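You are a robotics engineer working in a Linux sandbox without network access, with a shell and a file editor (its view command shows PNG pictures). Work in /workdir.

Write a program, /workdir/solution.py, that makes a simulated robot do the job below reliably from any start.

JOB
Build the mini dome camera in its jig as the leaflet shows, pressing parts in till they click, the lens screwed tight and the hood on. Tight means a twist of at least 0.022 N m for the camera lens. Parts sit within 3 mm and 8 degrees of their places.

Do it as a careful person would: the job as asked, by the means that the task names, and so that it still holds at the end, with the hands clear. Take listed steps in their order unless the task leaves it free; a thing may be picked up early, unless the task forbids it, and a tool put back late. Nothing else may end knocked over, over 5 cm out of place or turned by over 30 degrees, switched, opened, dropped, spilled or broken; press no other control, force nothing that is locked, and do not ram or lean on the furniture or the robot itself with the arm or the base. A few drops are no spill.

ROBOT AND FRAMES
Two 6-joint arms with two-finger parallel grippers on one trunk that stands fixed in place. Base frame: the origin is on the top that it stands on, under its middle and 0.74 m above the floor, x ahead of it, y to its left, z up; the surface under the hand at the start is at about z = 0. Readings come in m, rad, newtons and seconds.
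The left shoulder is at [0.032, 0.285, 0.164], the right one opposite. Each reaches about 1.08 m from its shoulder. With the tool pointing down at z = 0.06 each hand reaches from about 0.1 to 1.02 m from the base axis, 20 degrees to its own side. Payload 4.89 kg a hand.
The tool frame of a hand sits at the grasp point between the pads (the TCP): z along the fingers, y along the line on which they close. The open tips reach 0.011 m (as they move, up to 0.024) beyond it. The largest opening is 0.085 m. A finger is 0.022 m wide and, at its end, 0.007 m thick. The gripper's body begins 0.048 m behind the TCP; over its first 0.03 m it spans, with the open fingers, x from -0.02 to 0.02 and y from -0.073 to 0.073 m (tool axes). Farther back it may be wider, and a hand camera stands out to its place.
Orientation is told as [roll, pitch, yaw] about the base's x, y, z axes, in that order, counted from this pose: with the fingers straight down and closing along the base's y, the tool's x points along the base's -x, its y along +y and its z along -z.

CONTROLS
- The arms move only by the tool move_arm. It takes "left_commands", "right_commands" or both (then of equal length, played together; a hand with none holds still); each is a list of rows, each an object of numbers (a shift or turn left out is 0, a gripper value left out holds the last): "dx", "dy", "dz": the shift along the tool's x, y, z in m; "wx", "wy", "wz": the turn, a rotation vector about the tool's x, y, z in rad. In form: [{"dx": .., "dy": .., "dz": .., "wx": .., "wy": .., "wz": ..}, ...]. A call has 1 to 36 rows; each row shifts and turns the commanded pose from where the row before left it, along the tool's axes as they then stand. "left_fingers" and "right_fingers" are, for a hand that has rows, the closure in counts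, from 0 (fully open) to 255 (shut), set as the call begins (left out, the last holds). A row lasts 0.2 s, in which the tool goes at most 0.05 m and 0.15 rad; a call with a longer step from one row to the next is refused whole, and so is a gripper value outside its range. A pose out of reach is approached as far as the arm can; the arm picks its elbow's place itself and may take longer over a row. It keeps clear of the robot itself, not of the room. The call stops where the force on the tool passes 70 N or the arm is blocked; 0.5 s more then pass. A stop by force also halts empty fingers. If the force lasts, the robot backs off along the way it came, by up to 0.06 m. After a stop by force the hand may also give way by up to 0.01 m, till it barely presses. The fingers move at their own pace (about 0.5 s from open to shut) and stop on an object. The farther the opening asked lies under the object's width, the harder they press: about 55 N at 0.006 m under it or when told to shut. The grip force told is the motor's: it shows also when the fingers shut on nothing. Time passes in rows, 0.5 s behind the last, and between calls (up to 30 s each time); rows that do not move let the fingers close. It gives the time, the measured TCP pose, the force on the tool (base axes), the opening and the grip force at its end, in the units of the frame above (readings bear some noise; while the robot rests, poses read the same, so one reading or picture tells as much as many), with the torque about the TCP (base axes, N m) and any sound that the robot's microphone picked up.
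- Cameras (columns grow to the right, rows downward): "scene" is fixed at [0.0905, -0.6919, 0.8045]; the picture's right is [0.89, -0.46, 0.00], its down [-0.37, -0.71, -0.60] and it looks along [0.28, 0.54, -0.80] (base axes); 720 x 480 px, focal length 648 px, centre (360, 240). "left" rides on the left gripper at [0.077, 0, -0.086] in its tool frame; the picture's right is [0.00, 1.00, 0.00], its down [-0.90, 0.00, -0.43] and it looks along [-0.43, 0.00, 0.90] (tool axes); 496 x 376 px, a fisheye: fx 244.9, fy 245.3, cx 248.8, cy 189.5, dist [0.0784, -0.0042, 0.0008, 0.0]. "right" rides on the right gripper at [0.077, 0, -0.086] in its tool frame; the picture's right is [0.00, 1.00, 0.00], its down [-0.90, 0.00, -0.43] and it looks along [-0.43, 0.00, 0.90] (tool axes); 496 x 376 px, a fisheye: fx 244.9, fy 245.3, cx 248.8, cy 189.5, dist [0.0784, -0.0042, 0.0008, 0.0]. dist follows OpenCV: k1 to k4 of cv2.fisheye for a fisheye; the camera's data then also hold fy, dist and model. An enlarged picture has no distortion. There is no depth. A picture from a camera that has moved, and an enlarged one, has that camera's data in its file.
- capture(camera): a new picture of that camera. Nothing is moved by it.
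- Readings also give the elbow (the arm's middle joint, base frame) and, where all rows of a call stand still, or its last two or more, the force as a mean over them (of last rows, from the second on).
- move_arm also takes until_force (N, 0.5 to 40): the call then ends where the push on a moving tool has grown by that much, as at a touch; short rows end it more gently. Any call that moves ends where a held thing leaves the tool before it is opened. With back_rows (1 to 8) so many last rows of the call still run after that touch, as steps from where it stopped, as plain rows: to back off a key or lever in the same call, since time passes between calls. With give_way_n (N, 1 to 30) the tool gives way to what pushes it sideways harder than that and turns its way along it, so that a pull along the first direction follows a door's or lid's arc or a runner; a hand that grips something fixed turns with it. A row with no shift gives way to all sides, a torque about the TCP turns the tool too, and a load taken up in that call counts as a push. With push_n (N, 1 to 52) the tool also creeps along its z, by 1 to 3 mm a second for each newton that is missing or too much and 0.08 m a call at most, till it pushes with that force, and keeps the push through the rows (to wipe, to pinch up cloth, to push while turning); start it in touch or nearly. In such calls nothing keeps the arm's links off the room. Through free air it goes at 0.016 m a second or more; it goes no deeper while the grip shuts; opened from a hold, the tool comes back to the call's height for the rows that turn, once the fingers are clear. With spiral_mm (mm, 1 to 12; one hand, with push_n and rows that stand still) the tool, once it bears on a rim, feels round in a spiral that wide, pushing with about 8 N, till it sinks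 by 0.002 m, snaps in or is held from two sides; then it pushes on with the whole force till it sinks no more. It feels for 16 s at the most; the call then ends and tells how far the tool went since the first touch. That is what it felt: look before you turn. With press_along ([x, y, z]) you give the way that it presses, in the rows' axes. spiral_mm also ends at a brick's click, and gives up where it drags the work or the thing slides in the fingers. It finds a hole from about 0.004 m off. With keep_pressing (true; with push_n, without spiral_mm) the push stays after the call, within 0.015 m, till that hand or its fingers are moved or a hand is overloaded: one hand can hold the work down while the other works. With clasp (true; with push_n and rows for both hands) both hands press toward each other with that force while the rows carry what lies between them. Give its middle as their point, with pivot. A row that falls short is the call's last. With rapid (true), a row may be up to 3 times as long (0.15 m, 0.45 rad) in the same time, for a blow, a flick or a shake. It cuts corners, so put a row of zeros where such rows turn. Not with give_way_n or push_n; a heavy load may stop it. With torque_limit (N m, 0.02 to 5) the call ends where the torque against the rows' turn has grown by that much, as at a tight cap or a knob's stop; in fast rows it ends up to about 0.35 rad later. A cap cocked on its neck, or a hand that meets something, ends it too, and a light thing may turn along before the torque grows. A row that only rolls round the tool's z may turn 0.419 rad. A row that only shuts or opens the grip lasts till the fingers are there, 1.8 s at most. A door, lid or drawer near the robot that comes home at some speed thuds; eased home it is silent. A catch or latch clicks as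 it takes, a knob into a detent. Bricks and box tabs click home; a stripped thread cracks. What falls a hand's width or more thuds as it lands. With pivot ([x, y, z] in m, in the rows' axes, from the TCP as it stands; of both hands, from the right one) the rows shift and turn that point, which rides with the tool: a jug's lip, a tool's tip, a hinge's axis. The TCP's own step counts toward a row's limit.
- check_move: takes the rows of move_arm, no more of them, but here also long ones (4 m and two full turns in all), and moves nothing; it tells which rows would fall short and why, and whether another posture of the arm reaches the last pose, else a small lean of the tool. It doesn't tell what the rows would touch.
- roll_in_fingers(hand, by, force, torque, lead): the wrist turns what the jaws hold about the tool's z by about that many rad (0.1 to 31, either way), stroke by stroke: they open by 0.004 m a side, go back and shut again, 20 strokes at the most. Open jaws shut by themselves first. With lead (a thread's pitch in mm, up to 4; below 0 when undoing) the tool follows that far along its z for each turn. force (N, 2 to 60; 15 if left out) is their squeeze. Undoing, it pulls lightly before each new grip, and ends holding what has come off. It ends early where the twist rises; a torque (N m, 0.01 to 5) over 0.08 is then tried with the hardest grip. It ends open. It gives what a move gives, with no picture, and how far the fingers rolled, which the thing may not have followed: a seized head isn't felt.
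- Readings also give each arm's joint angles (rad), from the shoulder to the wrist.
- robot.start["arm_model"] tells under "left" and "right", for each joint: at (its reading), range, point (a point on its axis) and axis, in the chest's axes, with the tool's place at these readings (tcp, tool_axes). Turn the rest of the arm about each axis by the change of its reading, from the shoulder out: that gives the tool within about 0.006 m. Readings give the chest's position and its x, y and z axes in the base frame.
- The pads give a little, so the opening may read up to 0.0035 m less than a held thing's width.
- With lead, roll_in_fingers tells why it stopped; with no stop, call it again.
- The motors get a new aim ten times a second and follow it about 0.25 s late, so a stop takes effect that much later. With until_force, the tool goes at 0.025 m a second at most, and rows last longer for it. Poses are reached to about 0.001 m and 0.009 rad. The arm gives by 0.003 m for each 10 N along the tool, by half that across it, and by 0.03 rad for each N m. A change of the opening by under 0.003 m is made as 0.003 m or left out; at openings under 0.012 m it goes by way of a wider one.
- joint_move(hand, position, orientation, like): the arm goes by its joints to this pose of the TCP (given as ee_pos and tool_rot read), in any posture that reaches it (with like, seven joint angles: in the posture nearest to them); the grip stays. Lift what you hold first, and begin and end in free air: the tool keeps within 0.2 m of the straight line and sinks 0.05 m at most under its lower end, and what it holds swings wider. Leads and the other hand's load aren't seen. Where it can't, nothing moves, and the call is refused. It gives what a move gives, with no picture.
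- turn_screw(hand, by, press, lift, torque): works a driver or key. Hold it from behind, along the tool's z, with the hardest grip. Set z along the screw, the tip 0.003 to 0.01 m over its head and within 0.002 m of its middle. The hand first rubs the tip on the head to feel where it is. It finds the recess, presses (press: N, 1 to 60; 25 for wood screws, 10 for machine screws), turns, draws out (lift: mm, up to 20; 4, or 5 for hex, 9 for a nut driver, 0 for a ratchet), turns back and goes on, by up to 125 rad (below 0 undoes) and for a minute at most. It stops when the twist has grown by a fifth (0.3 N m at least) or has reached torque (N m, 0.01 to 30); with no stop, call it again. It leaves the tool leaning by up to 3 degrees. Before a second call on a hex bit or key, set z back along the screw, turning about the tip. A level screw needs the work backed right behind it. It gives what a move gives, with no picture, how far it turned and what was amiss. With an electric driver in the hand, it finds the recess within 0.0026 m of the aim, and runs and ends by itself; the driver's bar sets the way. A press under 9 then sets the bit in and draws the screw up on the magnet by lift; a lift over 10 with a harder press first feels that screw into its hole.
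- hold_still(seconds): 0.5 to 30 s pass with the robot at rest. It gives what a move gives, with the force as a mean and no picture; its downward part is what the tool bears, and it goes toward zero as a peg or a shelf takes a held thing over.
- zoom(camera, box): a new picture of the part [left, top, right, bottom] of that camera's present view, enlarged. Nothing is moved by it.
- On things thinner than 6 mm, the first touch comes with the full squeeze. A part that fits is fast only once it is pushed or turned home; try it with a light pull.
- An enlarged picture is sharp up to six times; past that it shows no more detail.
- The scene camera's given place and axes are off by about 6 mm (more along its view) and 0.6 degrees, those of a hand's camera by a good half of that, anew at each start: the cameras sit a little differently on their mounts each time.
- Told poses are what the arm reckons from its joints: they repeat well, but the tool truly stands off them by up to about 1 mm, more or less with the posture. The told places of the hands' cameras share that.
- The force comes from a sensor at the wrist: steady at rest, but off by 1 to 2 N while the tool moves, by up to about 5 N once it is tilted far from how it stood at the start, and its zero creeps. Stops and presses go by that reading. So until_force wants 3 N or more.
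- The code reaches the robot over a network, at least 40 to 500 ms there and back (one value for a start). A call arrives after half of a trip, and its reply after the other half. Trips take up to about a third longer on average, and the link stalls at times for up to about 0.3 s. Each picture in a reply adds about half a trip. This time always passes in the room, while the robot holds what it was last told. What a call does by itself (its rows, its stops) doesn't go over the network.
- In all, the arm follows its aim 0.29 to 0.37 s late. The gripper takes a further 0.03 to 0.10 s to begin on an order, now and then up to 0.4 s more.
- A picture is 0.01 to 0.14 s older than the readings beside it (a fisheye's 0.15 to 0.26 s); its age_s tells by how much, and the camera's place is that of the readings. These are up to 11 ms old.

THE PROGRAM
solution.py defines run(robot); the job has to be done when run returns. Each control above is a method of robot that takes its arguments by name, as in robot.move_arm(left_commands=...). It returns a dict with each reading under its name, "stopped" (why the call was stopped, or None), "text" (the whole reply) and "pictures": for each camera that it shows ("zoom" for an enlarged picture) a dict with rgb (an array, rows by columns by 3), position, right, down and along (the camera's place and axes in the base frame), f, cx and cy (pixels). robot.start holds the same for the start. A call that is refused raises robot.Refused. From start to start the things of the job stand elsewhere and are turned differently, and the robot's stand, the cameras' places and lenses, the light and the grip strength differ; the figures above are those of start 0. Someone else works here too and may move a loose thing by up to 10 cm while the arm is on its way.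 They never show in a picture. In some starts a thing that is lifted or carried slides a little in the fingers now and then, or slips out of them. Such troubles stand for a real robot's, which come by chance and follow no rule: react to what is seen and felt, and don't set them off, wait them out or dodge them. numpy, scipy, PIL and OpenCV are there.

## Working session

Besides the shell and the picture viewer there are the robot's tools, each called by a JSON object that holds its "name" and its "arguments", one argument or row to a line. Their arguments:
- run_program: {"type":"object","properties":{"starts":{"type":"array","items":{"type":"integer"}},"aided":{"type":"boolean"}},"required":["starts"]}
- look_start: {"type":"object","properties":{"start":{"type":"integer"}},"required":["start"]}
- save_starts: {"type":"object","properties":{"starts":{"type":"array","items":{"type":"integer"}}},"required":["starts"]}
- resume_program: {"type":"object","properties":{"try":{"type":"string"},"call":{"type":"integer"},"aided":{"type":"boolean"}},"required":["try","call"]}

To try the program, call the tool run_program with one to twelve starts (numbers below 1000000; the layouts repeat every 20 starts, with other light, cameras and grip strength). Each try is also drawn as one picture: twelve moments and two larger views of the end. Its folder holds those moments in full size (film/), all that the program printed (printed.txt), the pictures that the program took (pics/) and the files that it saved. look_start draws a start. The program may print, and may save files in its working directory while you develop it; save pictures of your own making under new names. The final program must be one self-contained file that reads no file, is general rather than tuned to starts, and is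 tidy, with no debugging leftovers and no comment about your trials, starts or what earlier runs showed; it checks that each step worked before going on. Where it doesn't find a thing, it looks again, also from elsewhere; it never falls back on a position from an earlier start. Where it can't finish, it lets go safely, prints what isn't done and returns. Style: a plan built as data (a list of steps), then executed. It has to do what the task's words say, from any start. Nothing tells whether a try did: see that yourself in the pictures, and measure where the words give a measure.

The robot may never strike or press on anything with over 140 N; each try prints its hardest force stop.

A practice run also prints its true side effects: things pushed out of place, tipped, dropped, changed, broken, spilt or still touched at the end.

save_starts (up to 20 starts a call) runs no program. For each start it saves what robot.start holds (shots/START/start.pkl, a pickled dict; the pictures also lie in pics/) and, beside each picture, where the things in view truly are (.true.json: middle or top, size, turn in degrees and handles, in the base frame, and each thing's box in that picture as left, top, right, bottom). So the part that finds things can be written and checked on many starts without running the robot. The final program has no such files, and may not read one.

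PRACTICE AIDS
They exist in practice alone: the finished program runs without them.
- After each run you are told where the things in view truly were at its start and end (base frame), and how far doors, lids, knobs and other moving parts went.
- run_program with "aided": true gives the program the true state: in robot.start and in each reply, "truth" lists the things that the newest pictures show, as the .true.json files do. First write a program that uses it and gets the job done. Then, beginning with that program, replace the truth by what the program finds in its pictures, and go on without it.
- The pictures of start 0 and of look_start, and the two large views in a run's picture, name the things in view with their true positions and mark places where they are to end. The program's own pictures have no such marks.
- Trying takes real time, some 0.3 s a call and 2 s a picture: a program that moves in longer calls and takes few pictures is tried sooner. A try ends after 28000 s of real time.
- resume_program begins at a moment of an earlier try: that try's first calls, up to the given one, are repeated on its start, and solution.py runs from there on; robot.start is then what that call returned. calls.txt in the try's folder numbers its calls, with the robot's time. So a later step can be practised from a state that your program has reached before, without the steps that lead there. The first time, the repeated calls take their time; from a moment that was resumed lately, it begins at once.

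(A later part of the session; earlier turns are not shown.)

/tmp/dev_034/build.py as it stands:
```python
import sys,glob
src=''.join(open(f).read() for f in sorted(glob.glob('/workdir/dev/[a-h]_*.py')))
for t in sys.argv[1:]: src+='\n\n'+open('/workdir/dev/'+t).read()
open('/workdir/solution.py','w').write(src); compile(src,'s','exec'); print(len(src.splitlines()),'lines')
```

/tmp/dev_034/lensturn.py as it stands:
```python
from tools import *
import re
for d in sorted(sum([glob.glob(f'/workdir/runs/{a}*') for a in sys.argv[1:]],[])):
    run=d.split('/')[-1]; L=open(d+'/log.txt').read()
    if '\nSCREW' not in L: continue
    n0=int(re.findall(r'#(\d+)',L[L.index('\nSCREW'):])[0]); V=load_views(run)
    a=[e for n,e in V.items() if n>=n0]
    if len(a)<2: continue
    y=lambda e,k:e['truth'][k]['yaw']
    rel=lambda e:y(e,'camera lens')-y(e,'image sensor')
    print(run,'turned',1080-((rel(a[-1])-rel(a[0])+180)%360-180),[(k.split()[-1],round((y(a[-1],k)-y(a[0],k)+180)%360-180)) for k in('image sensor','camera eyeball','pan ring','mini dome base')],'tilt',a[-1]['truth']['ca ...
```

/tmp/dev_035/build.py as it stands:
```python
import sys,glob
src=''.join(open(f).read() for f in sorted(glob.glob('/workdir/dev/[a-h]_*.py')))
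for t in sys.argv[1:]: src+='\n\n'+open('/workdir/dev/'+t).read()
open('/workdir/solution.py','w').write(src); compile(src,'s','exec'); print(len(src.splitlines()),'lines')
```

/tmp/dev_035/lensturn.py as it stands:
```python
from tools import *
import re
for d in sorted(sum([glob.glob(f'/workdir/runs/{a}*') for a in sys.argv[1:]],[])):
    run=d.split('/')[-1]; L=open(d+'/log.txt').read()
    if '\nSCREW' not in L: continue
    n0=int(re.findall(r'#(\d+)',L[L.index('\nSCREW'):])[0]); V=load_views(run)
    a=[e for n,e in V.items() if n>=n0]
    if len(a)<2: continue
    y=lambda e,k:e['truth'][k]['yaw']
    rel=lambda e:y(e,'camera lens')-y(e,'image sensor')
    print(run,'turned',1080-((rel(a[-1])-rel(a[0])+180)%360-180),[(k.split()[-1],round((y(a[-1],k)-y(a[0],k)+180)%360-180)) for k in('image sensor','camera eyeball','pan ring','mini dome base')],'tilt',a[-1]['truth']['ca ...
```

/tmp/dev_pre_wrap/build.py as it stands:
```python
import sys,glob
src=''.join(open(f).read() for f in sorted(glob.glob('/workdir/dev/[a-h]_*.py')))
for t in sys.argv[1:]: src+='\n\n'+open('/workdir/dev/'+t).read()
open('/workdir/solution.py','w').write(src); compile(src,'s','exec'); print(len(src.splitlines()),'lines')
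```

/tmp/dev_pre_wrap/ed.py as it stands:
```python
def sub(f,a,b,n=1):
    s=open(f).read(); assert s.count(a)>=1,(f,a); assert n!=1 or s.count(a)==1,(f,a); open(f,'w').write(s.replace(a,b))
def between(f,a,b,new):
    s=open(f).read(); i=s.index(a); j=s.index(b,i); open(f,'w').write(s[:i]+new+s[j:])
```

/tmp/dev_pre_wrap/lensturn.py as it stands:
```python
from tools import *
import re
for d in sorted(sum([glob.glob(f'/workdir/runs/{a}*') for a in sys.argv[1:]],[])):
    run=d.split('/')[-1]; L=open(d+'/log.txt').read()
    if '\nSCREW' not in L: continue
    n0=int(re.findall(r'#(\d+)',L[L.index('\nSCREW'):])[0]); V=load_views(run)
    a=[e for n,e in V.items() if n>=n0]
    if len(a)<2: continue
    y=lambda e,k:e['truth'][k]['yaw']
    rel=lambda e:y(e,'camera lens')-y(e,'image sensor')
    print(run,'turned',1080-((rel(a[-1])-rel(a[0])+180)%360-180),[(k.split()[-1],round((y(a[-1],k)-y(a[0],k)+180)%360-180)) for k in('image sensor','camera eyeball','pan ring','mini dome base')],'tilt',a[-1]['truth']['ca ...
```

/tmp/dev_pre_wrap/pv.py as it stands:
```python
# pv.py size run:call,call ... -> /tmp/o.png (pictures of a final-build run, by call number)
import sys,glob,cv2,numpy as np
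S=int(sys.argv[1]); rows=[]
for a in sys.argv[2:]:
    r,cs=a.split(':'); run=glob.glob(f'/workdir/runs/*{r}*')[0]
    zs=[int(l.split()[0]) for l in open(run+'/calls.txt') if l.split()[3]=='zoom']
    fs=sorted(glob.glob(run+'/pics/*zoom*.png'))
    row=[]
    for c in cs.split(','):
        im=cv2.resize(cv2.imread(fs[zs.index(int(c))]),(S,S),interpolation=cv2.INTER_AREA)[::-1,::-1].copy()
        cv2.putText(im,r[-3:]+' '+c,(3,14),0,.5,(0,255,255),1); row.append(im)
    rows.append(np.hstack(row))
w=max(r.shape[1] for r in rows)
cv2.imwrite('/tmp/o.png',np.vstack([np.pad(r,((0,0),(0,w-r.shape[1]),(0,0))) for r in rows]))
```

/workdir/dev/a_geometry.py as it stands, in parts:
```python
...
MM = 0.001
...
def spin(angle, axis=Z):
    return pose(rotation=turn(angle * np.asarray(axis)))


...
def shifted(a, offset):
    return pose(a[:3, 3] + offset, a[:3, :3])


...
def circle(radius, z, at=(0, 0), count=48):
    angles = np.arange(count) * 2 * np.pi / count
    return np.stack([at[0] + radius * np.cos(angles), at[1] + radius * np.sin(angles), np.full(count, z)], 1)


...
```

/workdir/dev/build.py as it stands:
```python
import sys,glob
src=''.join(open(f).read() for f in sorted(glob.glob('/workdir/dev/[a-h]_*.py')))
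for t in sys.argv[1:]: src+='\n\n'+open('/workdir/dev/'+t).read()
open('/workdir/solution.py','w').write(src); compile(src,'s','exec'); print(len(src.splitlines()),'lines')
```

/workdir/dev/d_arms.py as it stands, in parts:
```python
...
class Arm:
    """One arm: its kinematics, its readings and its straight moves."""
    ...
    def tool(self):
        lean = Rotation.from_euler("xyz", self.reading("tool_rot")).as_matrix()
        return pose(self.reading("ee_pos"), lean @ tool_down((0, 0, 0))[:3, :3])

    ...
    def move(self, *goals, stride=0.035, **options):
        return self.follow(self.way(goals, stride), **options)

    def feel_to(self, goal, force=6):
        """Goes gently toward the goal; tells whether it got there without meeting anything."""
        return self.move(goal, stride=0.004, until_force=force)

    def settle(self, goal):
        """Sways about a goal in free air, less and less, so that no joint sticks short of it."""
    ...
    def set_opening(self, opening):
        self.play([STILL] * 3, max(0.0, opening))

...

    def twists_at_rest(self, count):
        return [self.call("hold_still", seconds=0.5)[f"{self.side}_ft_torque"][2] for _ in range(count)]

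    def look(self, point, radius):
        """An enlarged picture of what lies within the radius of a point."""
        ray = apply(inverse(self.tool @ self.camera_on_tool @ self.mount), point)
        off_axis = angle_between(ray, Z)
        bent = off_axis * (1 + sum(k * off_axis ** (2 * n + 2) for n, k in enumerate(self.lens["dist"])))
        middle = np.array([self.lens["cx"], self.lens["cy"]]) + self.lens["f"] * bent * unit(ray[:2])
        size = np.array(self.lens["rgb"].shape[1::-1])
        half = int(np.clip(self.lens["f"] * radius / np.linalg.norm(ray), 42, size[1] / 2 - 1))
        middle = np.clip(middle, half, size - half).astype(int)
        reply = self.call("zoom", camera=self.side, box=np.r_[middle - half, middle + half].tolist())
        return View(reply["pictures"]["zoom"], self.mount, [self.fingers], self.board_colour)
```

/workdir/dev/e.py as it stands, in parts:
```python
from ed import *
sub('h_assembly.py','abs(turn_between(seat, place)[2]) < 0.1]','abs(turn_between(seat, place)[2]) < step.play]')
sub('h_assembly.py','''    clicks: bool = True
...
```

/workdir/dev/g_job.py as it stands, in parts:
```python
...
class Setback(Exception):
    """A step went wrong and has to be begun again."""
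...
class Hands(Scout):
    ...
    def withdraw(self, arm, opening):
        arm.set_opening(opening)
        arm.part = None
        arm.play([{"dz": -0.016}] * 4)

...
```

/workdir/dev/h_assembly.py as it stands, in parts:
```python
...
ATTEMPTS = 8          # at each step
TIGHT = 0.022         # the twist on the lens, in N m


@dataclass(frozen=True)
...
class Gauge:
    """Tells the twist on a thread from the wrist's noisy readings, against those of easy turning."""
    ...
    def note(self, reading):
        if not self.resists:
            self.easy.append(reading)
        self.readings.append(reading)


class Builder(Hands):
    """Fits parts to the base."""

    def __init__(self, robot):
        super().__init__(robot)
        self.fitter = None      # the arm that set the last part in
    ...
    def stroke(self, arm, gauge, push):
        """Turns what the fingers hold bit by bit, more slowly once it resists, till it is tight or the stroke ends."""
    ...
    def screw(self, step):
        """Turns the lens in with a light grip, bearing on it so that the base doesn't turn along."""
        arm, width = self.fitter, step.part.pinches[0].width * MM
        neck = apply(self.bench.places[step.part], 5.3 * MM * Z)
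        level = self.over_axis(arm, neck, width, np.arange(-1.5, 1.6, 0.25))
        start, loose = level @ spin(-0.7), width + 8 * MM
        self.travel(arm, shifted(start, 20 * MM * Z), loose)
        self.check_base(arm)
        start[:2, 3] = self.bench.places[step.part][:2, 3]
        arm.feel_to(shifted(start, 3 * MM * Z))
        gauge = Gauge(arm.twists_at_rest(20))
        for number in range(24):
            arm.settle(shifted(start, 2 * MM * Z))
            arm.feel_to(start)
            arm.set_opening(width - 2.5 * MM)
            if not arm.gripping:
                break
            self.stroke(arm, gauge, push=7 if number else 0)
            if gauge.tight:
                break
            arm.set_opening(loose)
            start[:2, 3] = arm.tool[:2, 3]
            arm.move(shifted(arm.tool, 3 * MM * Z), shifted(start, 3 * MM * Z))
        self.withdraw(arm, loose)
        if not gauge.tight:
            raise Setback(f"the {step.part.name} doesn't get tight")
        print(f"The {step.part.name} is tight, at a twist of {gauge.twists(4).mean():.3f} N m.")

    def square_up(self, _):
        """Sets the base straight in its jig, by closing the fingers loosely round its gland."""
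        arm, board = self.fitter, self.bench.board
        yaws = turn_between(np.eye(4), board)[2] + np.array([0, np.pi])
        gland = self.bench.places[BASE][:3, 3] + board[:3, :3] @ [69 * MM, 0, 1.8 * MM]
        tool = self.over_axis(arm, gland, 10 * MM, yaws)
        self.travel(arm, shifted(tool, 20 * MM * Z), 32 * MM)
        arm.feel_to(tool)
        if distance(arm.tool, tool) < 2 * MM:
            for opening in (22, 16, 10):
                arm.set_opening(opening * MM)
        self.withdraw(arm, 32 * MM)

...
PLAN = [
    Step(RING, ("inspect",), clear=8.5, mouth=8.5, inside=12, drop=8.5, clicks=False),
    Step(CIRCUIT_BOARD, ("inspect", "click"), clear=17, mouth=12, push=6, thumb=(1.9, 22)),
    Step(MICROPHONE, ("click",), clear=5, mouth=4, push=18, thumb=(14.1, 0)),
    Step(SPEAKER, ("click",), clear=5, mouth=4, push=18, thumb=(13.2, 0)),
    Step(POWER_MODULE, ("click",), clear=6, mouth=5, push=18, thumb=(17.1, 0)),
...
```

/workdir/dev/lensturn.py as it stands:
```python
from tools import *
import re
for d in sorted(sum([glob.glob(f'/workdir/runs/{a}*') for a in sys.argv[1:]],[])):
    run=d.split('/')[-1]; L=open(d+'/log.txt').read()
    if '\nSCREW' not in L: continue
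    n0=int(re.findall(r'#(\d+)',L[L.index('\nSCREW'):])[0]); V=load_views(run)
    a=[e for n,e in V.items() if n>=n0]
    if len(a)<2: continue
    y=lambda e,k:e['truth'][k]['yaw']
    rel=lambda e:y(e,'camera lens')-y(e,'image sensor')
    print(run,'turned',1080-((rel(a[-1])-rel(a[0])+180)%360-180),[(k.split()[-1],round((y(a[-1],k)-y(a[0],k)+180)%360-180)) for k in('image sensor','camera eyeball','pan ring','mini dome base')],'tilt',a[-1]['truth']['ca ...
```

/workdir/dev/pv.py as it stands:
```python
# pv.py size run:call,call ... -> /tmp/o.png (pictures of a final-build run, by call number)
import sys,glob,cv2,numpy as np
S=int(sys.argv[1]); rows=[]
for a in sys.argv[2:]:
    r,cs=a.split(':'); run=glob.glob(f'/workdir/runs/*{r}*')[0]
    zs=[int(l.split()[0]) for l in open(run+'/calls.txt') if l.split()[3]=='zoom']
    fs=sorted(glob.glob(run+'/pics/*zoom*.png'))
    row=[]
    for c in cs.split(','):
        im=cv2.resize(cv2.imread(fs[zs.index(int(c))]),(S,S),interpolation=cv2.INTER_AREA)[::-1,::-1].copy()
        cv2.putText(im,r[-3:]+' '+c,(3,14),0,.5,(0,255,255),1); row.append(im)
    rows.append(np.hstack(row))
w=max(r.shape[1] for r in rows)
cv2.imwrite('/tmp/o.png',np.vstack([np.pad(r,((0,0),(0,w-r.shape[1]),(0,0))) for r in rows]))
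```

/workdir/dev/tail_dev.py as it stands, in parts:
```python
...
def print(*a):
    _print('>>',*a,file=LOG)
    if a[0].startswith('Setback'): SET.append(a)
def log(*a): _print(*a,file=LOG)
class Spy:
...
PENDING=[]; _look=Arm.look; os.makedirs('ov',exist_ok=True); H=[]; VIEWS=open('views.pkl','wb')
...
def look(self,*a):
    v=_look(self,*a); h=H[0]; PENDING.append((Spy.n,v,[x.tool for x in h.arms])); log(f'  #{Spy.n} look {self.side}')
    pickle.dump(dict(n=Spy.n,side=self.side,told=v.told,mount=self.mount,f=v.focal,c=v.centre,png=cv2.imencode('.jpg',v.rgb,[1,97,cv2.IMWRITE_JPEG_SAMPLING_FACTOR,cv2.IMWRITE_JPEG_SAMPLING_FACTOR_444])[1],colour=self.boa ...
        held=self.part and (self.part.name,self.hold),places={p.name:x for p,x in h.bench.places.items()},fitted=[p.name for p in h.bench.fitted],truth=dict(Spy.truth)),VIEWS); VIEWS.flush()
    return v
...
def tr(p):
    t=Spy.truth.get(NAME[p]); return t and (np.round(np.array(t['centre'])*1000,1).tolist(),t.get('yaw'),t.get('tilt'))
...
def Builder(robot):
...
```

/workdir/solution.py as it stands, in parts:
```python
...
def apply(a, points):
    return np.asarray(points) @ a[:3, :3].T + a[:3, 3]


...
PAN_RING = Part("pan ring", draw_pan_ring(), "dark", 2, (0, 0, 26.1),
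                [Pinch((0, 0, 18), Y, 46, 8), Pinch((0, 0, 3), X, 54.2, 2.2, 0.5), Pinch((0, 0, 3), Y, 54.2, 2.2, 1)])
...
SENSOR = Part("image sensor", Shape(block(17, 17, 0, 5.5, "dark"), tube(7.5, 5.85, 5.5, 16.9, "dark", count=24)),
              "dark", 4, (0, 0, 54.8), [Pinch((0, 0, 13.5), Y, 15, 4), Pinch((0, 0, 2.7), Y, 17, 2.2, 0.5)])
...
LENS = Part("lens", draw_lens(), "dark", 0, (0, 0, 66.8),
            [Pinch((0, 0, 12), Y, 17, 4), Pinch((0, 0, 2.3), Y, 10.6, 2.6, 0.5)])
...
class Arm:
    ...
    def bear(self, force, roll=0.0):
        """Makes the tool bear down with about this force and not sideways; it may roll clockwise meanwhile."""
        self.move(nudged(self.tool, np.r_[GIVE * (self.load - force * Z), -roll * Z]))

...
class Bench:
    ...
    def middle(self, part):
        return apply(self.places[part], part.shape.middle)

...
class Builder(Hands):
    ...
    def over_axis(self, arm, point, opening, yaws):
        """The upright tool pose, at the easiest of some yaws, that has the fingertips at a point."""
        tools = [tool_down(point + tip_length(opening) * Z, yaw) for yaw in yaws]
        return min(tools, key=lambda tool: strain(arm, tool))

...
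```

```bash
cd /workdir/dev; cat > tz4.py <<'EOF'
import glob,re,numpy as np,cv2
rows=[]
for d in sorted(sum([glob.glob(f'/workdir/runs/{a}*') for a in('034','037','040','043')],[])):
    try: L=open(d+'/log.txt').read()
    except: continue
    if '\nSCREW' not in L: continue
    S=L[L.index('\nSCREW'):]; S=S[:S.index('\nCLICK')] if '\nCLICK' in S else S
    r=[(int(m[1]),m[2],float(m[3]),float(m[4])) for m in re.finditer(r'#\d+ (\d+)s (\w+) .*? Tz(\S+) w\S+ g(\d+)',S)]
    rows.append((d[-12:],r))
im=np.full((len(rows)*75,1300,3),255,np.uint8)
for i,(n,r) in enumerate(rows):
    t0=r[0][0]; z=np.mean([x[2] for x in r if x[1]=='hold']); y0=i*75+55
    cv2.line(im,(0,y0),(1300,y0),(200,200,200)); cv2.line(im,(0,y0-15),(1300,y0-15),(200,230,255))
    for t,k,v,g in r: cv2.circle(im,(int(130+(t-t0)*2.1),int(y0-(v-z)*700)),2,(0,150,0) if k=='hold' else (0,0,255) if g>5 else (255,0,0),-1)
    cv2.putText(im,f'{n} {z:.3f}',(2,y0-25),0,.38,(0,0,0))
cv2.imwrite('/tmp/tz.png',im); print(len(rows))
for d in sorted(sum([glob.glob(f'/workdir/runs/{a}*') for a in('044','047','048')],[])):
    C=[l.split() for l in open(d+'/calls.txt')]; h=[i for i,c in enumerate(C) if c[3]=='hold_still'][-1]
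    e=next(i for i in range(h,len(C)) if C[i][3]=='zoom'); dt=np.diff([float(c[1]) for c in C[h:e]])
    s=''.join('.' if x<1.95 else '|' for x in dt); runs=[len(x) for x in s.split('|') if len(x)>2]
    print(d[-12:],len(runs),runs)
EOF
python3 tz4.py
```

```text
18
044_start705 14 [11, 11, 13, 15, 13, 11, 14, 17, 14, 14, 12, 11, 13, 13]
044_start708 14 [14, 13, 15, 15, 13, 20, 21, 18, 15, 20, 17, 14, 18, 10]
044_start710 14 [12, 11, 14, 11, 11, 11, 11, 11, 13, 11, 11, 11, 14, 18]
044_start711 14 [14, 16, 15, 13, 15, 13, 13, 19, 15, 16, 15, 25, 19, 13]
044_start713 14 [12, 11, 14, 14, 11, 11, 13, 13, 13, 13, 13, 15, 11, 14]
044_start714 15 [6, 6, 13, 13, 13, 13, 13, 13, 13, 16, 13, 13, 16, 15, 19]
044_start715 14 [14, 14, 14, 14, 14, 15, 14, 14, 14, 14, 13, 14, 14, 16]
044_start717 15 [4, 8, 13, 14, 14, 18, 15, 13, 15, 13, 13, 18, 21, 13, 11]
047_start700 14 [14, 13, 13, 13, 13, 13, 16, 16, 16, 13, 15, 15, 15, 11]
047_start701 14 [16, 14, 14, 19, 23, 19, 14, 16, 14, 14, 18, 14, 16, 14]
047_start702 14 [11, 13, 13, 13, 17, 13, 13, 15, 13, 15, 16, 13, 13, 14]
047_start703 15 [3, 9, 13, 14, 14, 14, 14, 14, 14, 14, 14, 14, 13, 15, 17]
047_start704 15 [5, 7, 16, 14, 14, 14, 12, 16, 16, 14, 14, 14, 13, 18, 21]
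047_start706 15 [7, 3, 11, 11, 11, 14, 14, 11, 14, 11, 13, 14, 14, 13, 14]
048_start707 15 [3, 7, 11, 14, 11, 11, 11, 11, 11, 11, 11, 11, 11, 11, 16]
048_start709 15 [12, 12, 9, 22, 13, 11, 13, 16, 17, 13, 17, 14, 15, 13, 14]
048_start712 14 [16, 15, 15, 13, 13, 15, 13, 13, 13, 11, 13, 14, 15, 12]
048_start716 15 [7, 5, 13, 14, 17, 17, 17, 16, 14, 14, 16, 16, 22, 14, 19]
048_start718 1 [11]
048_start719 14 [14, 13, 13, 13, 13, 13, 19, 20, 13, 13, 13, 13, 13, 19]
```

View /tmp/tz.png

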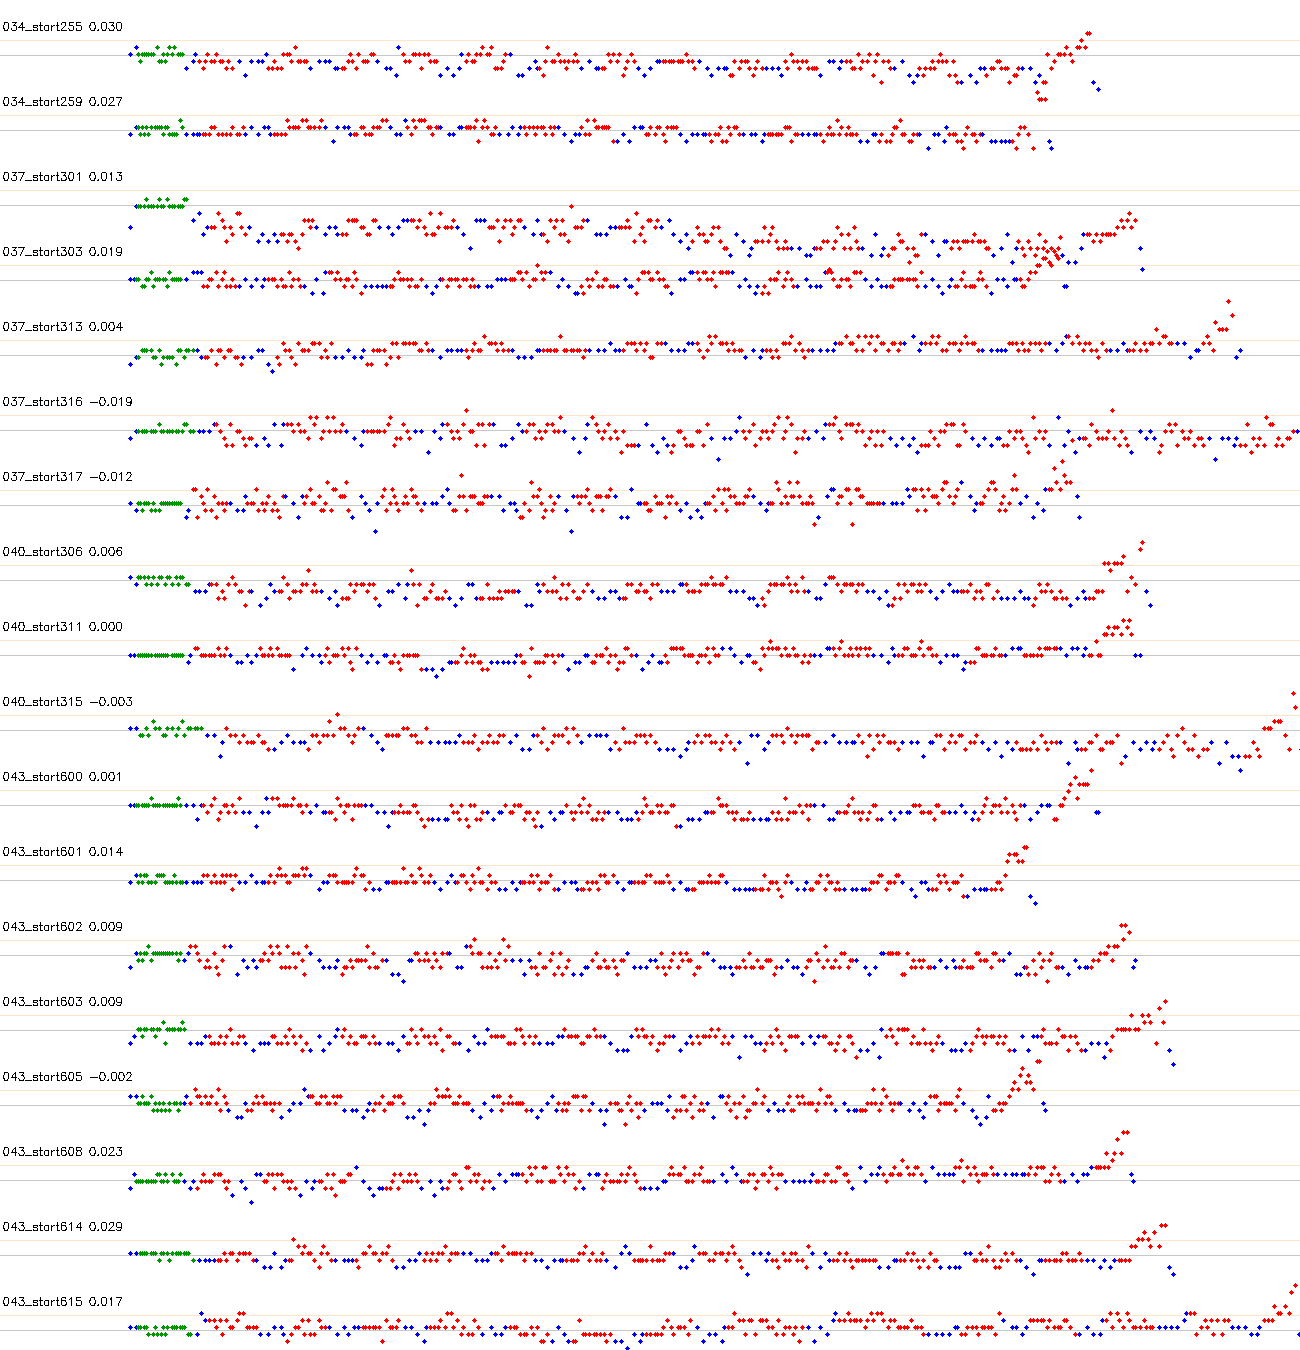

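```bash
cd /workdir/dev; python3 - <<'EOF'
from ed import *
between('d_arms.py',"    def twists_at_rest(self, count):","    def look(self, point, radius):",'''    def idle_twists(self):
        """What the wrist reads for the twist while the tool rolls to and fro in free air."""
        here, twists = self.tool, []
        for roll in [0.035, 0.0] * 6:
            self.move(here @ spin(roll))
            twists.append(self.twist)
        return twists

''')
between('h_assembly.py',"        gauge = Gauge(arm.twists_at_rest(20))","    def square_up(self, _):",'''        gauge, twist = Gauge(arm.idle_twists()), 0.0
        for number in range(24):
            arm.settle(shifted(start, 2 * MM * Z))
            arm.feel_to(start)
            arm.set_opening(width - 2.5 * MM)
            if not arm.gripping:
                break
            self.stroke(arm, gauge, push=7 if number else 0)
            arm.set_opening(loose)
            start[:2, 3] = arm.tool[:2, 3]
            arm.move(shifted(arm.tool, 3 * MM * Z), shifted(start, 3 * MM * Z))
            if gauge.tight:
                twist = gauge.tare(arm.idle_twists())
            if twist > TIGHT:
                break
        self.withdraw(arm, loose)
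        if twist <= TIGHT:
            raise Setback(f"the {step.part.name} doesn't get tight")
        print(f"The {step.part.name} is tight, at a twist of {twist:.3f} N m.")

''')
sub('h_assembly.py','''        self.readings.append(reading)
''','''        self.readings.append(reading)

    def tare(self, idle):
        """Begins anew from fresh readings in free air, as the zero creeps; gives the last twist against them."""
        twist = np.mean(self.readings[-4:]) - np.mean(idle)
        self.easy, self.readings = list(idle), list(idle)
        return twist
''')
EOF
cat > tail_zero.py <<'EOF'
_idle=Arm.idle_twists; N_=[0]
def idle_twists(self):
    t=_idle(self); N_[0]+=1; log('IDLE',np.round(t,2).tolist())
    return [x-0.045 for x in t] if N_[0]==1 else t
Arm.idle_twists=idle_twists
_tare=Gauge.tare
def tare(self,idle):
    last=np.round(self.readings[-12:],2).tolist(); t=_tare(self,idle); log('TARE',last,round(t,3)); return t
Gauge.tare=tare
del PLAN[-2:]
_run0=_run
def _run(robot):
    log('START Tz',robot.start['right_ft_torque'],robot.start['right_grip_width']); _run0(robot)
EOF
python3 build.py tail_dev.py tail_zero.py; grep -n "def withdraw" -A5 g_job.py
```

```text
2072 lines
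218:    def withdraw(self, arm, opening):
219-        arm.set_opening(opening)
220-        arm.part = None
221-        arm.play([{"dz": -0.016}] * 4)
222-
223-    def take(self, stance, part):
```

{"name": "resume_program", "arguments": {
  "try": "048_start718",
  "call": 420,
  "aided": true
}}

```text
start 718: the program ran to its end; ended at 1536 s after 327 calls; force stops 0; side effects: none; picture: runs/052_start718/film.png
truly, at the start (base frame, m): sealing ring middle [0.37, 0.165, 0.018], turned -90.0 degrees; infrared lamp ring middle [0.35, -0.3, 0.021], turned -90.0 degrees; dome liner middle [0.326, -0.411, 0.022], turned -47.0 degrees; round circuit board middle [0.341, 0.08, 0.021], turned 143.0 degrees; power module middle [0.218, 0.053, 0.011], turned -76.0 degrees; speaker middle [0.249, 0.025, 0.015], turned 28.0 degrees; microphone middle [0.287, 0.194, 0.012], turned 108.0 degrees; pan ring middle [0.211, -0.404, 0.024], turned 112.0 degrees; camera eyeball middle [0.291, -0.267, 0.022], turned 141.0 degrees; image sensor middle [0.451, -0.205, 0.017], turned 175.0 degrees; camera lens middle [0.333, -0.052, 0.016], turned 110.0 degrees; mini dome hood middle [0.396, -0.128, 0.047], turned 88.0 degrees; dome leaflet middle [0.577, -0.088, 0.133], turned -90.0 degrees; dome kit board middle [0.305, -0.12, 0.011], turned -90.0 degrees; mini dome base middle [0.252, -0.12, 0.024], turned -90.0 degrees
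truly, at the end (base frame, m): sealing ring middle [0.246, -0.119, 0.02], turned -119.0 degrees; infrared lamp ring middle [0.246, -0.12, 0.072], turned -31.0 degrees; dome liner middle [0.326, -0.411, 0.022], turned -47.0 degrees; round circuit board middle [0.246, -0.12, 0.029], turned -91.0 degrees; power module middle [0.245, -0.154, 0.032], turned 89.0 degrees; speaker middle [0.247, -0.087, 0.03], turned -44.0 degrees; microphone middle [0.27, -0.097, 0.031], turned -164.0 degrees; pan ring middle [0.246, -0.12, 0.05], turned 89.0 degrees; camera eyeball middle [0.246, -0.12, 0.055], turned -91.0 degrees; image sensor middle [0.246, -0.12, 0.072], turned 178.0 degrees; camera lens middle [0.246, -0.12, 0.082], turned 113.0 degrees; mini dome hood middle [0.396, -0.128, 0.047], turned 88.0 degrees
The lens is tight, at a twist of 0.026 N m. fitted 10
```

```bash
cd /workdir; grep -v "^  #" runs/052_start718/log.txt | cut -c1-250; grep -c "fingers=211" runs/052_start718/log.txt; grep heard runs/052_start718/log.txt | cut -c1-200; python3 dev/pv.py 320 047_start701:320,328,338,353 047_start706:716,734,736,767 && cp /tmp/o.png /tmp/o2.png
```

```text
START Tz [0.04, -0.01, 0.03] 0.0255
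CHECKPOINT lens 426
INSPECT lens
   inspect refine lens [0.0, -0.1, 1.1] [-0.0, 0.1, 0.5] 0.68
   inspect match lens [0.0, -0.1, 1.2] [-0.3, 0.3, 0.7] 0.68
SCREW lens
   check_base [0.0, -0.3, -0.0] [-0.0, -0.0, -0.0]
IDLE [0.07, 0.07, 0.05, 0.08, 0.08, 0.06, 0.07, 0.06, 0.04, 0.08, 0.06, 0.05]
IDLE [0.06, 0.05, 0.04, 0.06, 0.08, 0.08, 0.07, 0.07, 0.07, 0.06, 0.06, 0.07]
TARE [0.02, 0.01, 0.06, 0.06, 0.07, 0.06, 0.06, 0.07, 0.06, 0.06, 0.07, 0.06] -0.002
IDLE [0.06, 0.07, 0.06, 0.07, 0.06, 0.08, 0.07, 0.08, 0.08, 0.06, 0.09, 0.05]
TARE [0.07, 0.09, 0.08, 0.1, 0.09, 0.06, 0.08, 0.1, 0.1, 0.1, 0.08, 0.1] 0.026
>> The lens is tight, at a twist of 0.026 N m.
CLICK lens
   TRUE lens ([246.0, -120.0, 82.0], 113.0, 0) base ([253.0, -120.0, 24.0], -91.0, 0)
>> The lens is in.
14
```

```bash
cd /workdir/dev; python3 lensturn.py 034 037 040 043 2>&1 | cut -c1-130; cat > tz5.py <<'EOF'
import glob,re,numpy as np
for d in sorted(sum([glob.glob(f'/workdir/runs/{a}*') for a in('034','037','040','043','052')],[])):
    try: L=open(d+'/log.txt').read()
    except: continue
    if '\nSCREW' not in L: continue
    S=L[L.index('\nSCREW'):]; S=S[:S.index('\nCLICK')] if '\nCLICK' in S else S
    r=[(int(m[1]),m[2],float(m[4]),float(m[5]),'fingers' in m[3]) for m in re.finditer(r'#\d+ (\d+)s (\w+) (.*?) Tz(\S+) w\S+ g(\d+)',S)]
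    r=[x for x in r if x[1]!='hold']
    blue=[x[2] for x in r[-75:] if x[3]<5]; red=[x[2] for x in r[-80:-28] if x[3]>5]; z=np.mean(blue)
    print(d[-12:],f'run {np.mean(red)-z:.3f} sd {np.std(red):.3f}',' '.join(('G' if x[4] and x[3]>5 else '')+(f'{(x[2]-z)*100:.0f}' if x[3]>5 else f'({(x[2]-z)*100:.0f})') for x in r[-(34 if '052' in d else 22):]).replace('-0','0'))
EOF
python3 tz5.py
```

```text
034_start255 turned 1080.0 [('sensor', -3), ('eyeball', -3), ('ring', -3), ('base', -1)] tilt 0 0 {'foot_top_z': [0.074, 0.09]}
034_start259 turned 1079.0 [('sensor', -5), ('eyeball', -5), ('ring', -4), ('base', 0)] tilt 0 0 {'foot_top_z': [0.074, 0.09]}
037_start301 turned 1077.0 [('sensor', -8), ('eyeball', -7), ('ring', -7), ('base', -7)] tilt 0 0 {'foot_top_z': [0.074, 0.09]}
037_start303 turned 1079.0 [('sensor', -4), ('eyeball', -4), ('ring', -3), ('base', 0)] tilt 0 0 {'foot_top_z': [0.074, 0.09]}
037_start313 turned 1080.0 [('sensor', -2), ('eyeball', -1), ('ring', -1), ('base', 0)] tilt 0 0 {'foot_top_z': [0.074, 0.09]}
037_start316 turned 1158.0 [('sensor', 0), ('eyeball', 0), ('ring', -1), ('base', 0)] tilt 0 0 {'foot_top_z': [0.074, 0.09]}
037_start317 turned 1079.0 [('sensor', -1), ('eyeball', -1), ('ring', 0), ('base', -1)] tilt 0 0 {'foot_top_z': [0.074, 0.09]}
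040_start306 turned 1081.0 [('sensor', -6), ('eyeball', -6), ('ring', -6), ('base', -1)] tilt 0 0 {'foot_top_z': [0.074, 0.09]}
040_start311 turned 1078.0 [('sensor', 0), ('eyeball', 0), ('ring', 1), ('base', 1)] tilt 0 0 {'foot_top_z': [0.074, 0.09]}
040_start315 turned 1080.0 [('sensor', -10), ('eyeball', -10), ('ring', -10), ('base', -7)] tilt 0 0 {'foot_top_z': [0.074, 0.09]}
043_start600 turned 1080.0 [('sensor', -6), ('eyeball', -7), ('ring', -7), ('base', -6)] tilt 0 0 {'foot_top_z': [0.074, 0.09]}
043_start601 turned 1079.0 [('sensor', -5), ('eyeball', -5), ('ring', -4), ('base', -2)] tilt 0 0 {'foot_top_z': [0.074, 0.09]}
043_start602 turned 1077.0 [('sensor', -8), ('eyeball', -8), ('ring', -8), ('base', -8)] tilt 0 0 {'foot_top_z': [0.074, 0.09]}
043_start603 turned 1080.0 [('sensor', -1), ('eyeball', -2), ('ring', -1), ('base', 0)] tilt 0 0 {'foot_top_z': [0.074, 0.09]}
043_start605 turned 1080.0 [('sensor', -3), ('eyeball', -3), ('ring', -3), ('base', -1)] tilt 0 0 {'foot_top_z': [0.074, 0.09]}
043_start608 turned 1079.0 [('sensor', -2), ('eyeball', -2), ('ring', -1), ('base', 0)] tilt 0 0 {'foot_top_z': [0.074, 0.09]}
043_start614 turned 1079.0 [('sensor', -2), ('eyeball', -2), ('ring', -1), ('base', -1)] tilt 0 0 {'foot_top_z': [0.074, 0.09]}
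043_start615 turned 1080.0 [('sensor', -3), ('eyeball', -3), ('ring', -3), ('base', -1)] tilt 0 0 {'foot_top_z': [0.074, 0.09]}
034_start255 run 0.014 sd 0.010 (1) (-1) (0) G-1 -1 3 1 2 3 3 3 4 3 2 4 4 5 4 6 6 (-1) (-2)
034_start259 run 0.007 sd 0.008 1 0 1 (1) (0) (0) (0) (0) (0) G0 -1 1 2 2 1 -1 7 6 6 6 (0) (-1)
037_start301 run 0.006 sd 0.009 (-2) (0) (2) G2 2 1 2 1 2 2 2 2 2 3 4 3 4 5 3 4 (0) (-3)
037_start303 run 0.005 sd 0.007 (1) (1) (0) (1) (1) G1 0 0 1 2 2 3 3 4 4 5 3 5 4 7 (0) (0)
037_start313 run 0.004 sd 0.007 1 2 2 1 1 (1) (1) (-1) (0) (0) G1 2 1 0 4 3 3 3 7 5 (-1) (0)
037_start316 run 0.004 sd 0.013 0 -1 0 0 1 (1) (0) (-2) (1) (0) (0) G-1 0 1 5 6 3 4 5 5 (0) (-1)
037_start317 run 0.006 sd 0.012 0 2 4 2 (0) (1) (-2) (0) (-1) (2) G2 2 5 3 2 6 4 3 3 9 (1) (-2)
040_start306 run 0.008 sd 0.009 (0) (1) (0) G0 0 1 1 1 5 5 4 5 5 5 6 1 3 2 7 8 (1) (-1)
040_start311 run 0.002 sd 0.006 (1) (1) (0) (1) G0 0 2 0 0 3 3 4 3 4 4 3 5 4 5 3 (0) (0)
040_start315 run 0.009 sd 0.010 (-2) (1) (-1) (-1) (-3) G-1 -1 1 0 -1 3 3 3 4 4 4 2 0 8 6 (0) (-3)
043_start600 run 0.003 sd 0.008 (1) (-1) (0) (1) (1) (1) G-1 -1 1 1 2 3 4 5 2 4 4 4 4 6 (0) (0)
043_start601 run 0.009 sd 0.008 -1 (-1) (0) (0) (0) (0) G0 0 1 1 0 2 4 5 5 5 4 4 6 6 (-1) (-2)
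043_start602 run 0.005 sd 0.010 (0) (-1) (1) (0) (0) (0) G0 1 1 2 2 2 3 1 3 3 6 4 6 5 (0) (1)
043_start603 run 0.012 sd 0.009 (-1) (1) G0 2 3 3 3 3 3 5 3 3 5 4 5 4 1 6 4 7 (0) (-2)
043_start605 run 0.009 sd 0.008 (-1) (2) G0 0 1 0 1 1 2 3 4 3 5 6 4 5 4 3 7 7 (1) (0)
043_start608 run 0.004 sd 0.008 0 -1 (-1) (0) (-1) (0) (0) (1) G1 1 1 1 3 1 2 3 5 3 6 6 (0) (-1)
043_start614 run 0.007 sd 0.006 (0) (-1) (0) (-1) (0) G0 0 0 0 2 2 4 4 4 4 2 4 2 6 6 (-1) (-2)
043_start615 run 0.007 sd 0.008 1 -1 1 1 (0) (0) (0) (-1) (-1) (0) G1 1 1 3 2 2 3 2 5 6 (-1) (-1)
052_start718 run 0.004 sd 0.013 -1 2 2 2 2 2 1 3 2 4 3 0 2 4 4 4 2 4 (0) (3) (0) (1) (0) (1) (0) (2) (1) (2) (2) (0) (3) (-1) (-1) (0)
```

```bash
cd /workdir/dev; python3 - <<'EOF'
from ed import *
sub('h_assembly.py','''        twist = np.mean(self.readings[-4:]) - np.mean(idle)
        self.easy, self.readings = list(idle), list(idle)
        return twist
''','''        self.easy, self.readings = list(idle), [*idle, *self.readings[-4:]]
        return self.twists(4).mean()
''')
sub('h_assembly.py',"            if twist > TIGHT:","            if twist > TIGHT + DOUBT:")
sub('h_assembly.py',"        if twist <= TIGHT:","        if twist < TIGHT:")
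sub('h_assembly.py',"TIGHT = 0.022         # the twist on the lens, in N m\n","TIGHT = 0.022         # the twist on the lens, in N m\nDOUBT = 0.009         # by how much a measured twist may be off\n")
EOF
python3 build.py tail_dev.py tail_zero.py
```

```text
2072 lines
```

{"name": "resume_program", "arguments": {
  "try": "048_start718",
  "call": 420,
  "aided": true
}}

```text
start 718: the program ran to its end; ended at 1561 s after 341 calls; force stops 0; side effects: none; picture: runs/053_start718/film.png
truly, at the start (base frame, m): sealing ring middle [0.37, 0.165, 0.018], turned -90.0 degrees; infrared lamp ring middle [0.35, -0.3, 0.021], turned -90.0 degrees; dome liner middle [0.326, -0.411, 0.022], turned -47.0 degrees; round circuit board middle [0.341, 0.08, 0.021], turned 143.0 degrees; power module middle [0.218, 0.053, 0.011], turned -76.0 degrees; speaker middle [0.249, 0.025, 0.015], turned 28.0 degrees; microphone middle [0.287, 0.194, 0.012], turned 108.0 degrees; pan ring middle [0.211, -0.404, 0.024], turned 112.0 degrees; camera eyeball middle [0.291, -0.267, 0.022], turned 141.0 degrees; image sensor middle [0.451, -0.205, 0.017], turned 175.0 degrees; camera lens middle [0.333, -0.052, 0.016], turned 110.0 degrees; mini dome hood middle [0.396, -0.128, 0.047], turned 88.0 degrees; dome leaflet middle [0.577, -0.088, 0.133], turned -90.0 degrees; dome kit board middle [0.305, -0.12, 0.011], turned -90.0 degrees; mini dome base middle [0.252, -0.12, 0.024], turned -90.0 degrees
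truly, at the end (base frame, m): sealing ring middle [0.246, -0.119, 0.02], turned -119.0 degrees; infrared lamp ring middle [0.246, -0.12, 0.072], turned -31.0 degrees; dome liner middle [0.326, -0.411, 0.022], turned -47.0 degrees; round circuit board middle [0.246, -0.12, 0.029], turned -91.0 degrees; power module middle [0.245, -0.154, 0.032], turned 89.0 degrees; speaker middle [0.247, -0.087, 0.03], turned -45.0 degrees; microphone middle [0.27, -0.097, 0.031], turned -164.0 degrees; pan ring middle [0.246, -0.12, 0.05], turned 89.0 degrees; camera eyeball middle [0.246, -0.12, 0.055], turned -91.0 degrees; image sensor middle [0.246, -0.12, 0.072], turned 178.0 degrees; camera lens middle [0.246, -0.12, 0.082], turned 117.0 degrees; mini dome hood middle [0.396, -0.128, 0.047], turned 88.0 degrees
The lens is tight, at a twist of 0.048 N m. fitted 10
```

```bash
cd /workdir; grep -v "^  #" runs/053_start718/log.txt | cut -c1-250; grep -c "fingers=211" runs/053_start718/log.txt; grep heard runs/053_start718/log.txt | cut -c1-200; cd dev; python3 build.py
```

```text
START Tz [0.04, -0.01, 0.03] 0.0255
CHECKPOINT lens 426
INSPECT lens
   inspect refine lens [0.1, -0.1, 1.1] [-0.1, 0.1, 0.5] 0.67
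   inspect match lens [0.1, -0.2, 1.2] [-0.5, 0.2, 1.3] 0.68
SCREW lens
   check_base [-0.2, -0.3, -0.0] [-0.0, 0.0, 0.0]
IDLE [0.06, 0.07, 0.05, 0.06, 0.07, 0.06, 0.09, 0.07, 0.04, 0.06, 0.07, 0.05]
IDLE [0.08, 0.07, 0.05, 0.05, 0.06, 0.06, 0.04, 0.07, 0.06, 0.07, 0.06, 0.07]
TARE [0.04, 0.03, -0.0, 0.02, 0.03, 0.01, 0.07, 0.08, 0.08, 0.06, 0.07, 0.08] 0.011
IDLE [0.06, 0.07, 0.05, 0.04, 0.07, 0.08, 0.07, 0.05, 0.05, 0.06, 0.05, 0.06]
TARE [0.07, 0.07, 0.06, 0.08, 0.08, 0.06, 0.07, 0.08, 0.1, 0.1, 0.12, 0.11] 0.048
>> The lens is tight, at a twist of 0.048 N m.
CLICK lens
   TRUE lens ([246.0, -120.0, 82.0], 117.0, 0) base ([253.0, -120.0, 24.0], -91.0, 0)
>> The lens is in.
14
1934 lines
```

View /tmp/o2.png

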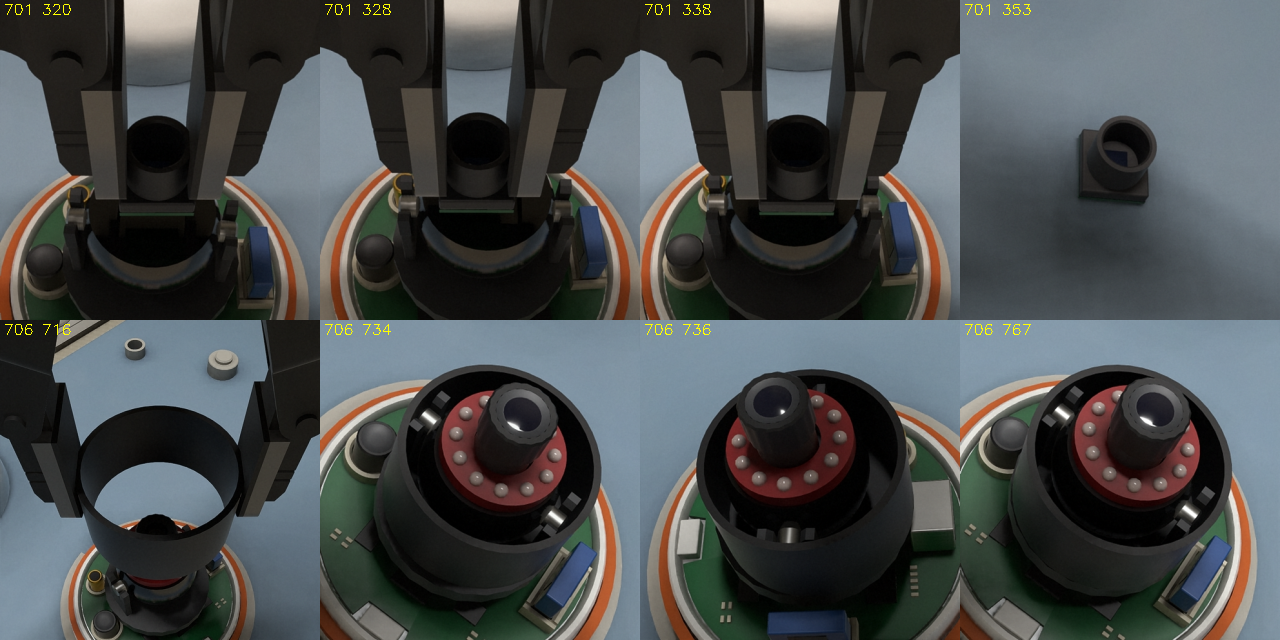

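```bash
cd /workdir/dev; cat > tail_probe.py <<'EOF'
def _run(robot):
    h=Builder(robot); arm=h.arms[1]; b=h.bench; S=dict(a=0,last=None)
    def see():
        arm.look(b.middle(LENS),0.03); PENDING.clear()
        r=tr(LENS)[1]-tr(SENSOR)[1]
        if S['last'] is not None: S['a']+=(S['last']-r+180)%360-180
        S['last']=r; return S['a']
    width=17*MM; loose=25*MM
    neck=apply(b.places[LENS],5.3*MM*Z)
    start=h.over_axis(arm,neck,width,np.arange(-1.5,1.6,0.25))@spin(-0.7); start[:2,3]=[.2448,-.1202]
    see()
    def grip():
        arm.settle(shifted(start,2*MM*Z)); arm.feel_to(start); arm.set_opening(width-2.5*MM)
    while S['a']<1020:
        grip(); left=min(1.38,np.radians(1026-S['a']))
        for _ in range(3): arm.bear(0,left/3)
        arm.set_opening(loose); start[:2,3]=arm.tool[:2,3]; arm.move(shifted(arm.tool,3*MM*Z),shifted(start,3*MM*Z)); log('AT',see())
    log('IDLE',np.mean(arm.idle_twists()))
    grip(); arm.bear(7); see()
    for k in range(4):
        n=0
        while n<2 and Spy.n<1100:
            arm.bear(7,0.035); t=arm.twist; log('P',k,1,see(),t,tr(PAN_RING)[1]); n+=S['a']>=1078
        while S['a']>1034 and Spy.n<1100:
            arm.bear(7,-0.07); t=arm.twist; log('P',k,-1,see(),t,tr(PAN_RING)[1])
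    arm.set_opening(loose); arm.move(shifted(arm.tool,3*MM*Z)); log('IDLE',np.mean(arm.idle_twists())); h.withdraw(arm,loose)
EOF
python3 build.py tail_dev.py tail_probe.py
```

```text
2085 lines
```

{"name": "resume_program", "arguments": {
  "try": "048_start718",
  "call": 420,
  "aided": true
}}

```text
start 718: the program ran to its end; ended at 1558 s after 462 calls; force stops 0; side effects: none; picture: runs/054_start718/film.png
truly, at the start (base frame, m): sealing ring middle [0.37, 0.165, 0.018], turned -90.0 degrees; infrared lamp ring middle [0.35, -0.3, 0.021], turned -90.0 degrees; dome liner middle [0.326, -0.411, 0.022], turned -47.0 degrees; round circuit board middle [0.341, 0.08, 0.021], turned 143.0 degrees; power module middle [0.218, 0.053, 0.011], turned -76.0 degrees; speaker middle [0.249, 0.025, 0.015], turned 28.0 degrees; microphone middle [0.287, 0.194, 0.012], turned 108.0 degrees; pan ring middle [0.211, -0.404, 0.024], turned 112.0 degrees; camera eyeball middle [0.291, -0.267, 0.022], turned 141.0 degrees; image sensor middle [0.451, -0.205, 0.017], turned 175.0 degrees; camera lens middle [0.333, -0.052, 0.016], turned 110.0 degrees; mini dome hood middle [0.396, -0.128, 0.047], turned 88.0 degrees; dome leaflet middle [0.577, -0.088, 0.133], turned -90.0 degrees; dome kit board middle [0.305, -0.12, 0.011], turned -90.0 degrees; mini dome base middle [0.252, -0.12, 0.024], turned -90.0 degrees
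truly, at the end (base frame, m): sealing ring middle [0.245, -0.119, 0.02], turned -125.0 degrees; infrared lamp ring middle [0.244, -0.12, 0.072], turned -37.0 degrees; dome liner middle [0.326, -0.411, 0.022], turned -47.0 degrees; round circuit board middle [0.245, -0.12, 0.029], turned -97.0 degrees; power module middle [0.24, -0.153, 0.032], turned 83.0 degrees; speaker middle [0.249, -0.087, 0.03], turned -50.0 degrees; pan ring middle [0.245, -0.12, 0.05], turned 83.0 degrees; camera eyeball middle [0.245, -0.12, 0.055], turned -97.0 degrees; image sensor middle [0.245, -0.12, 0.072], turned 172.0 degrees; camera lens middle [0.245, -0.12, 0.082], turned 147.0 degrees; mini dome hood middle [0.396, -0.128, 0.047], turned 88.0 degrees; mini dome base middle [0.252, -0.12, 0.024], turned -97.0 degrees; dome kit board middle [0.305, -0.12, 0.011], turned -90.0 degrees; dome leaflet middle [0.577, -0.088, 0.133], turned -90.0 degrees
fitted 10
```

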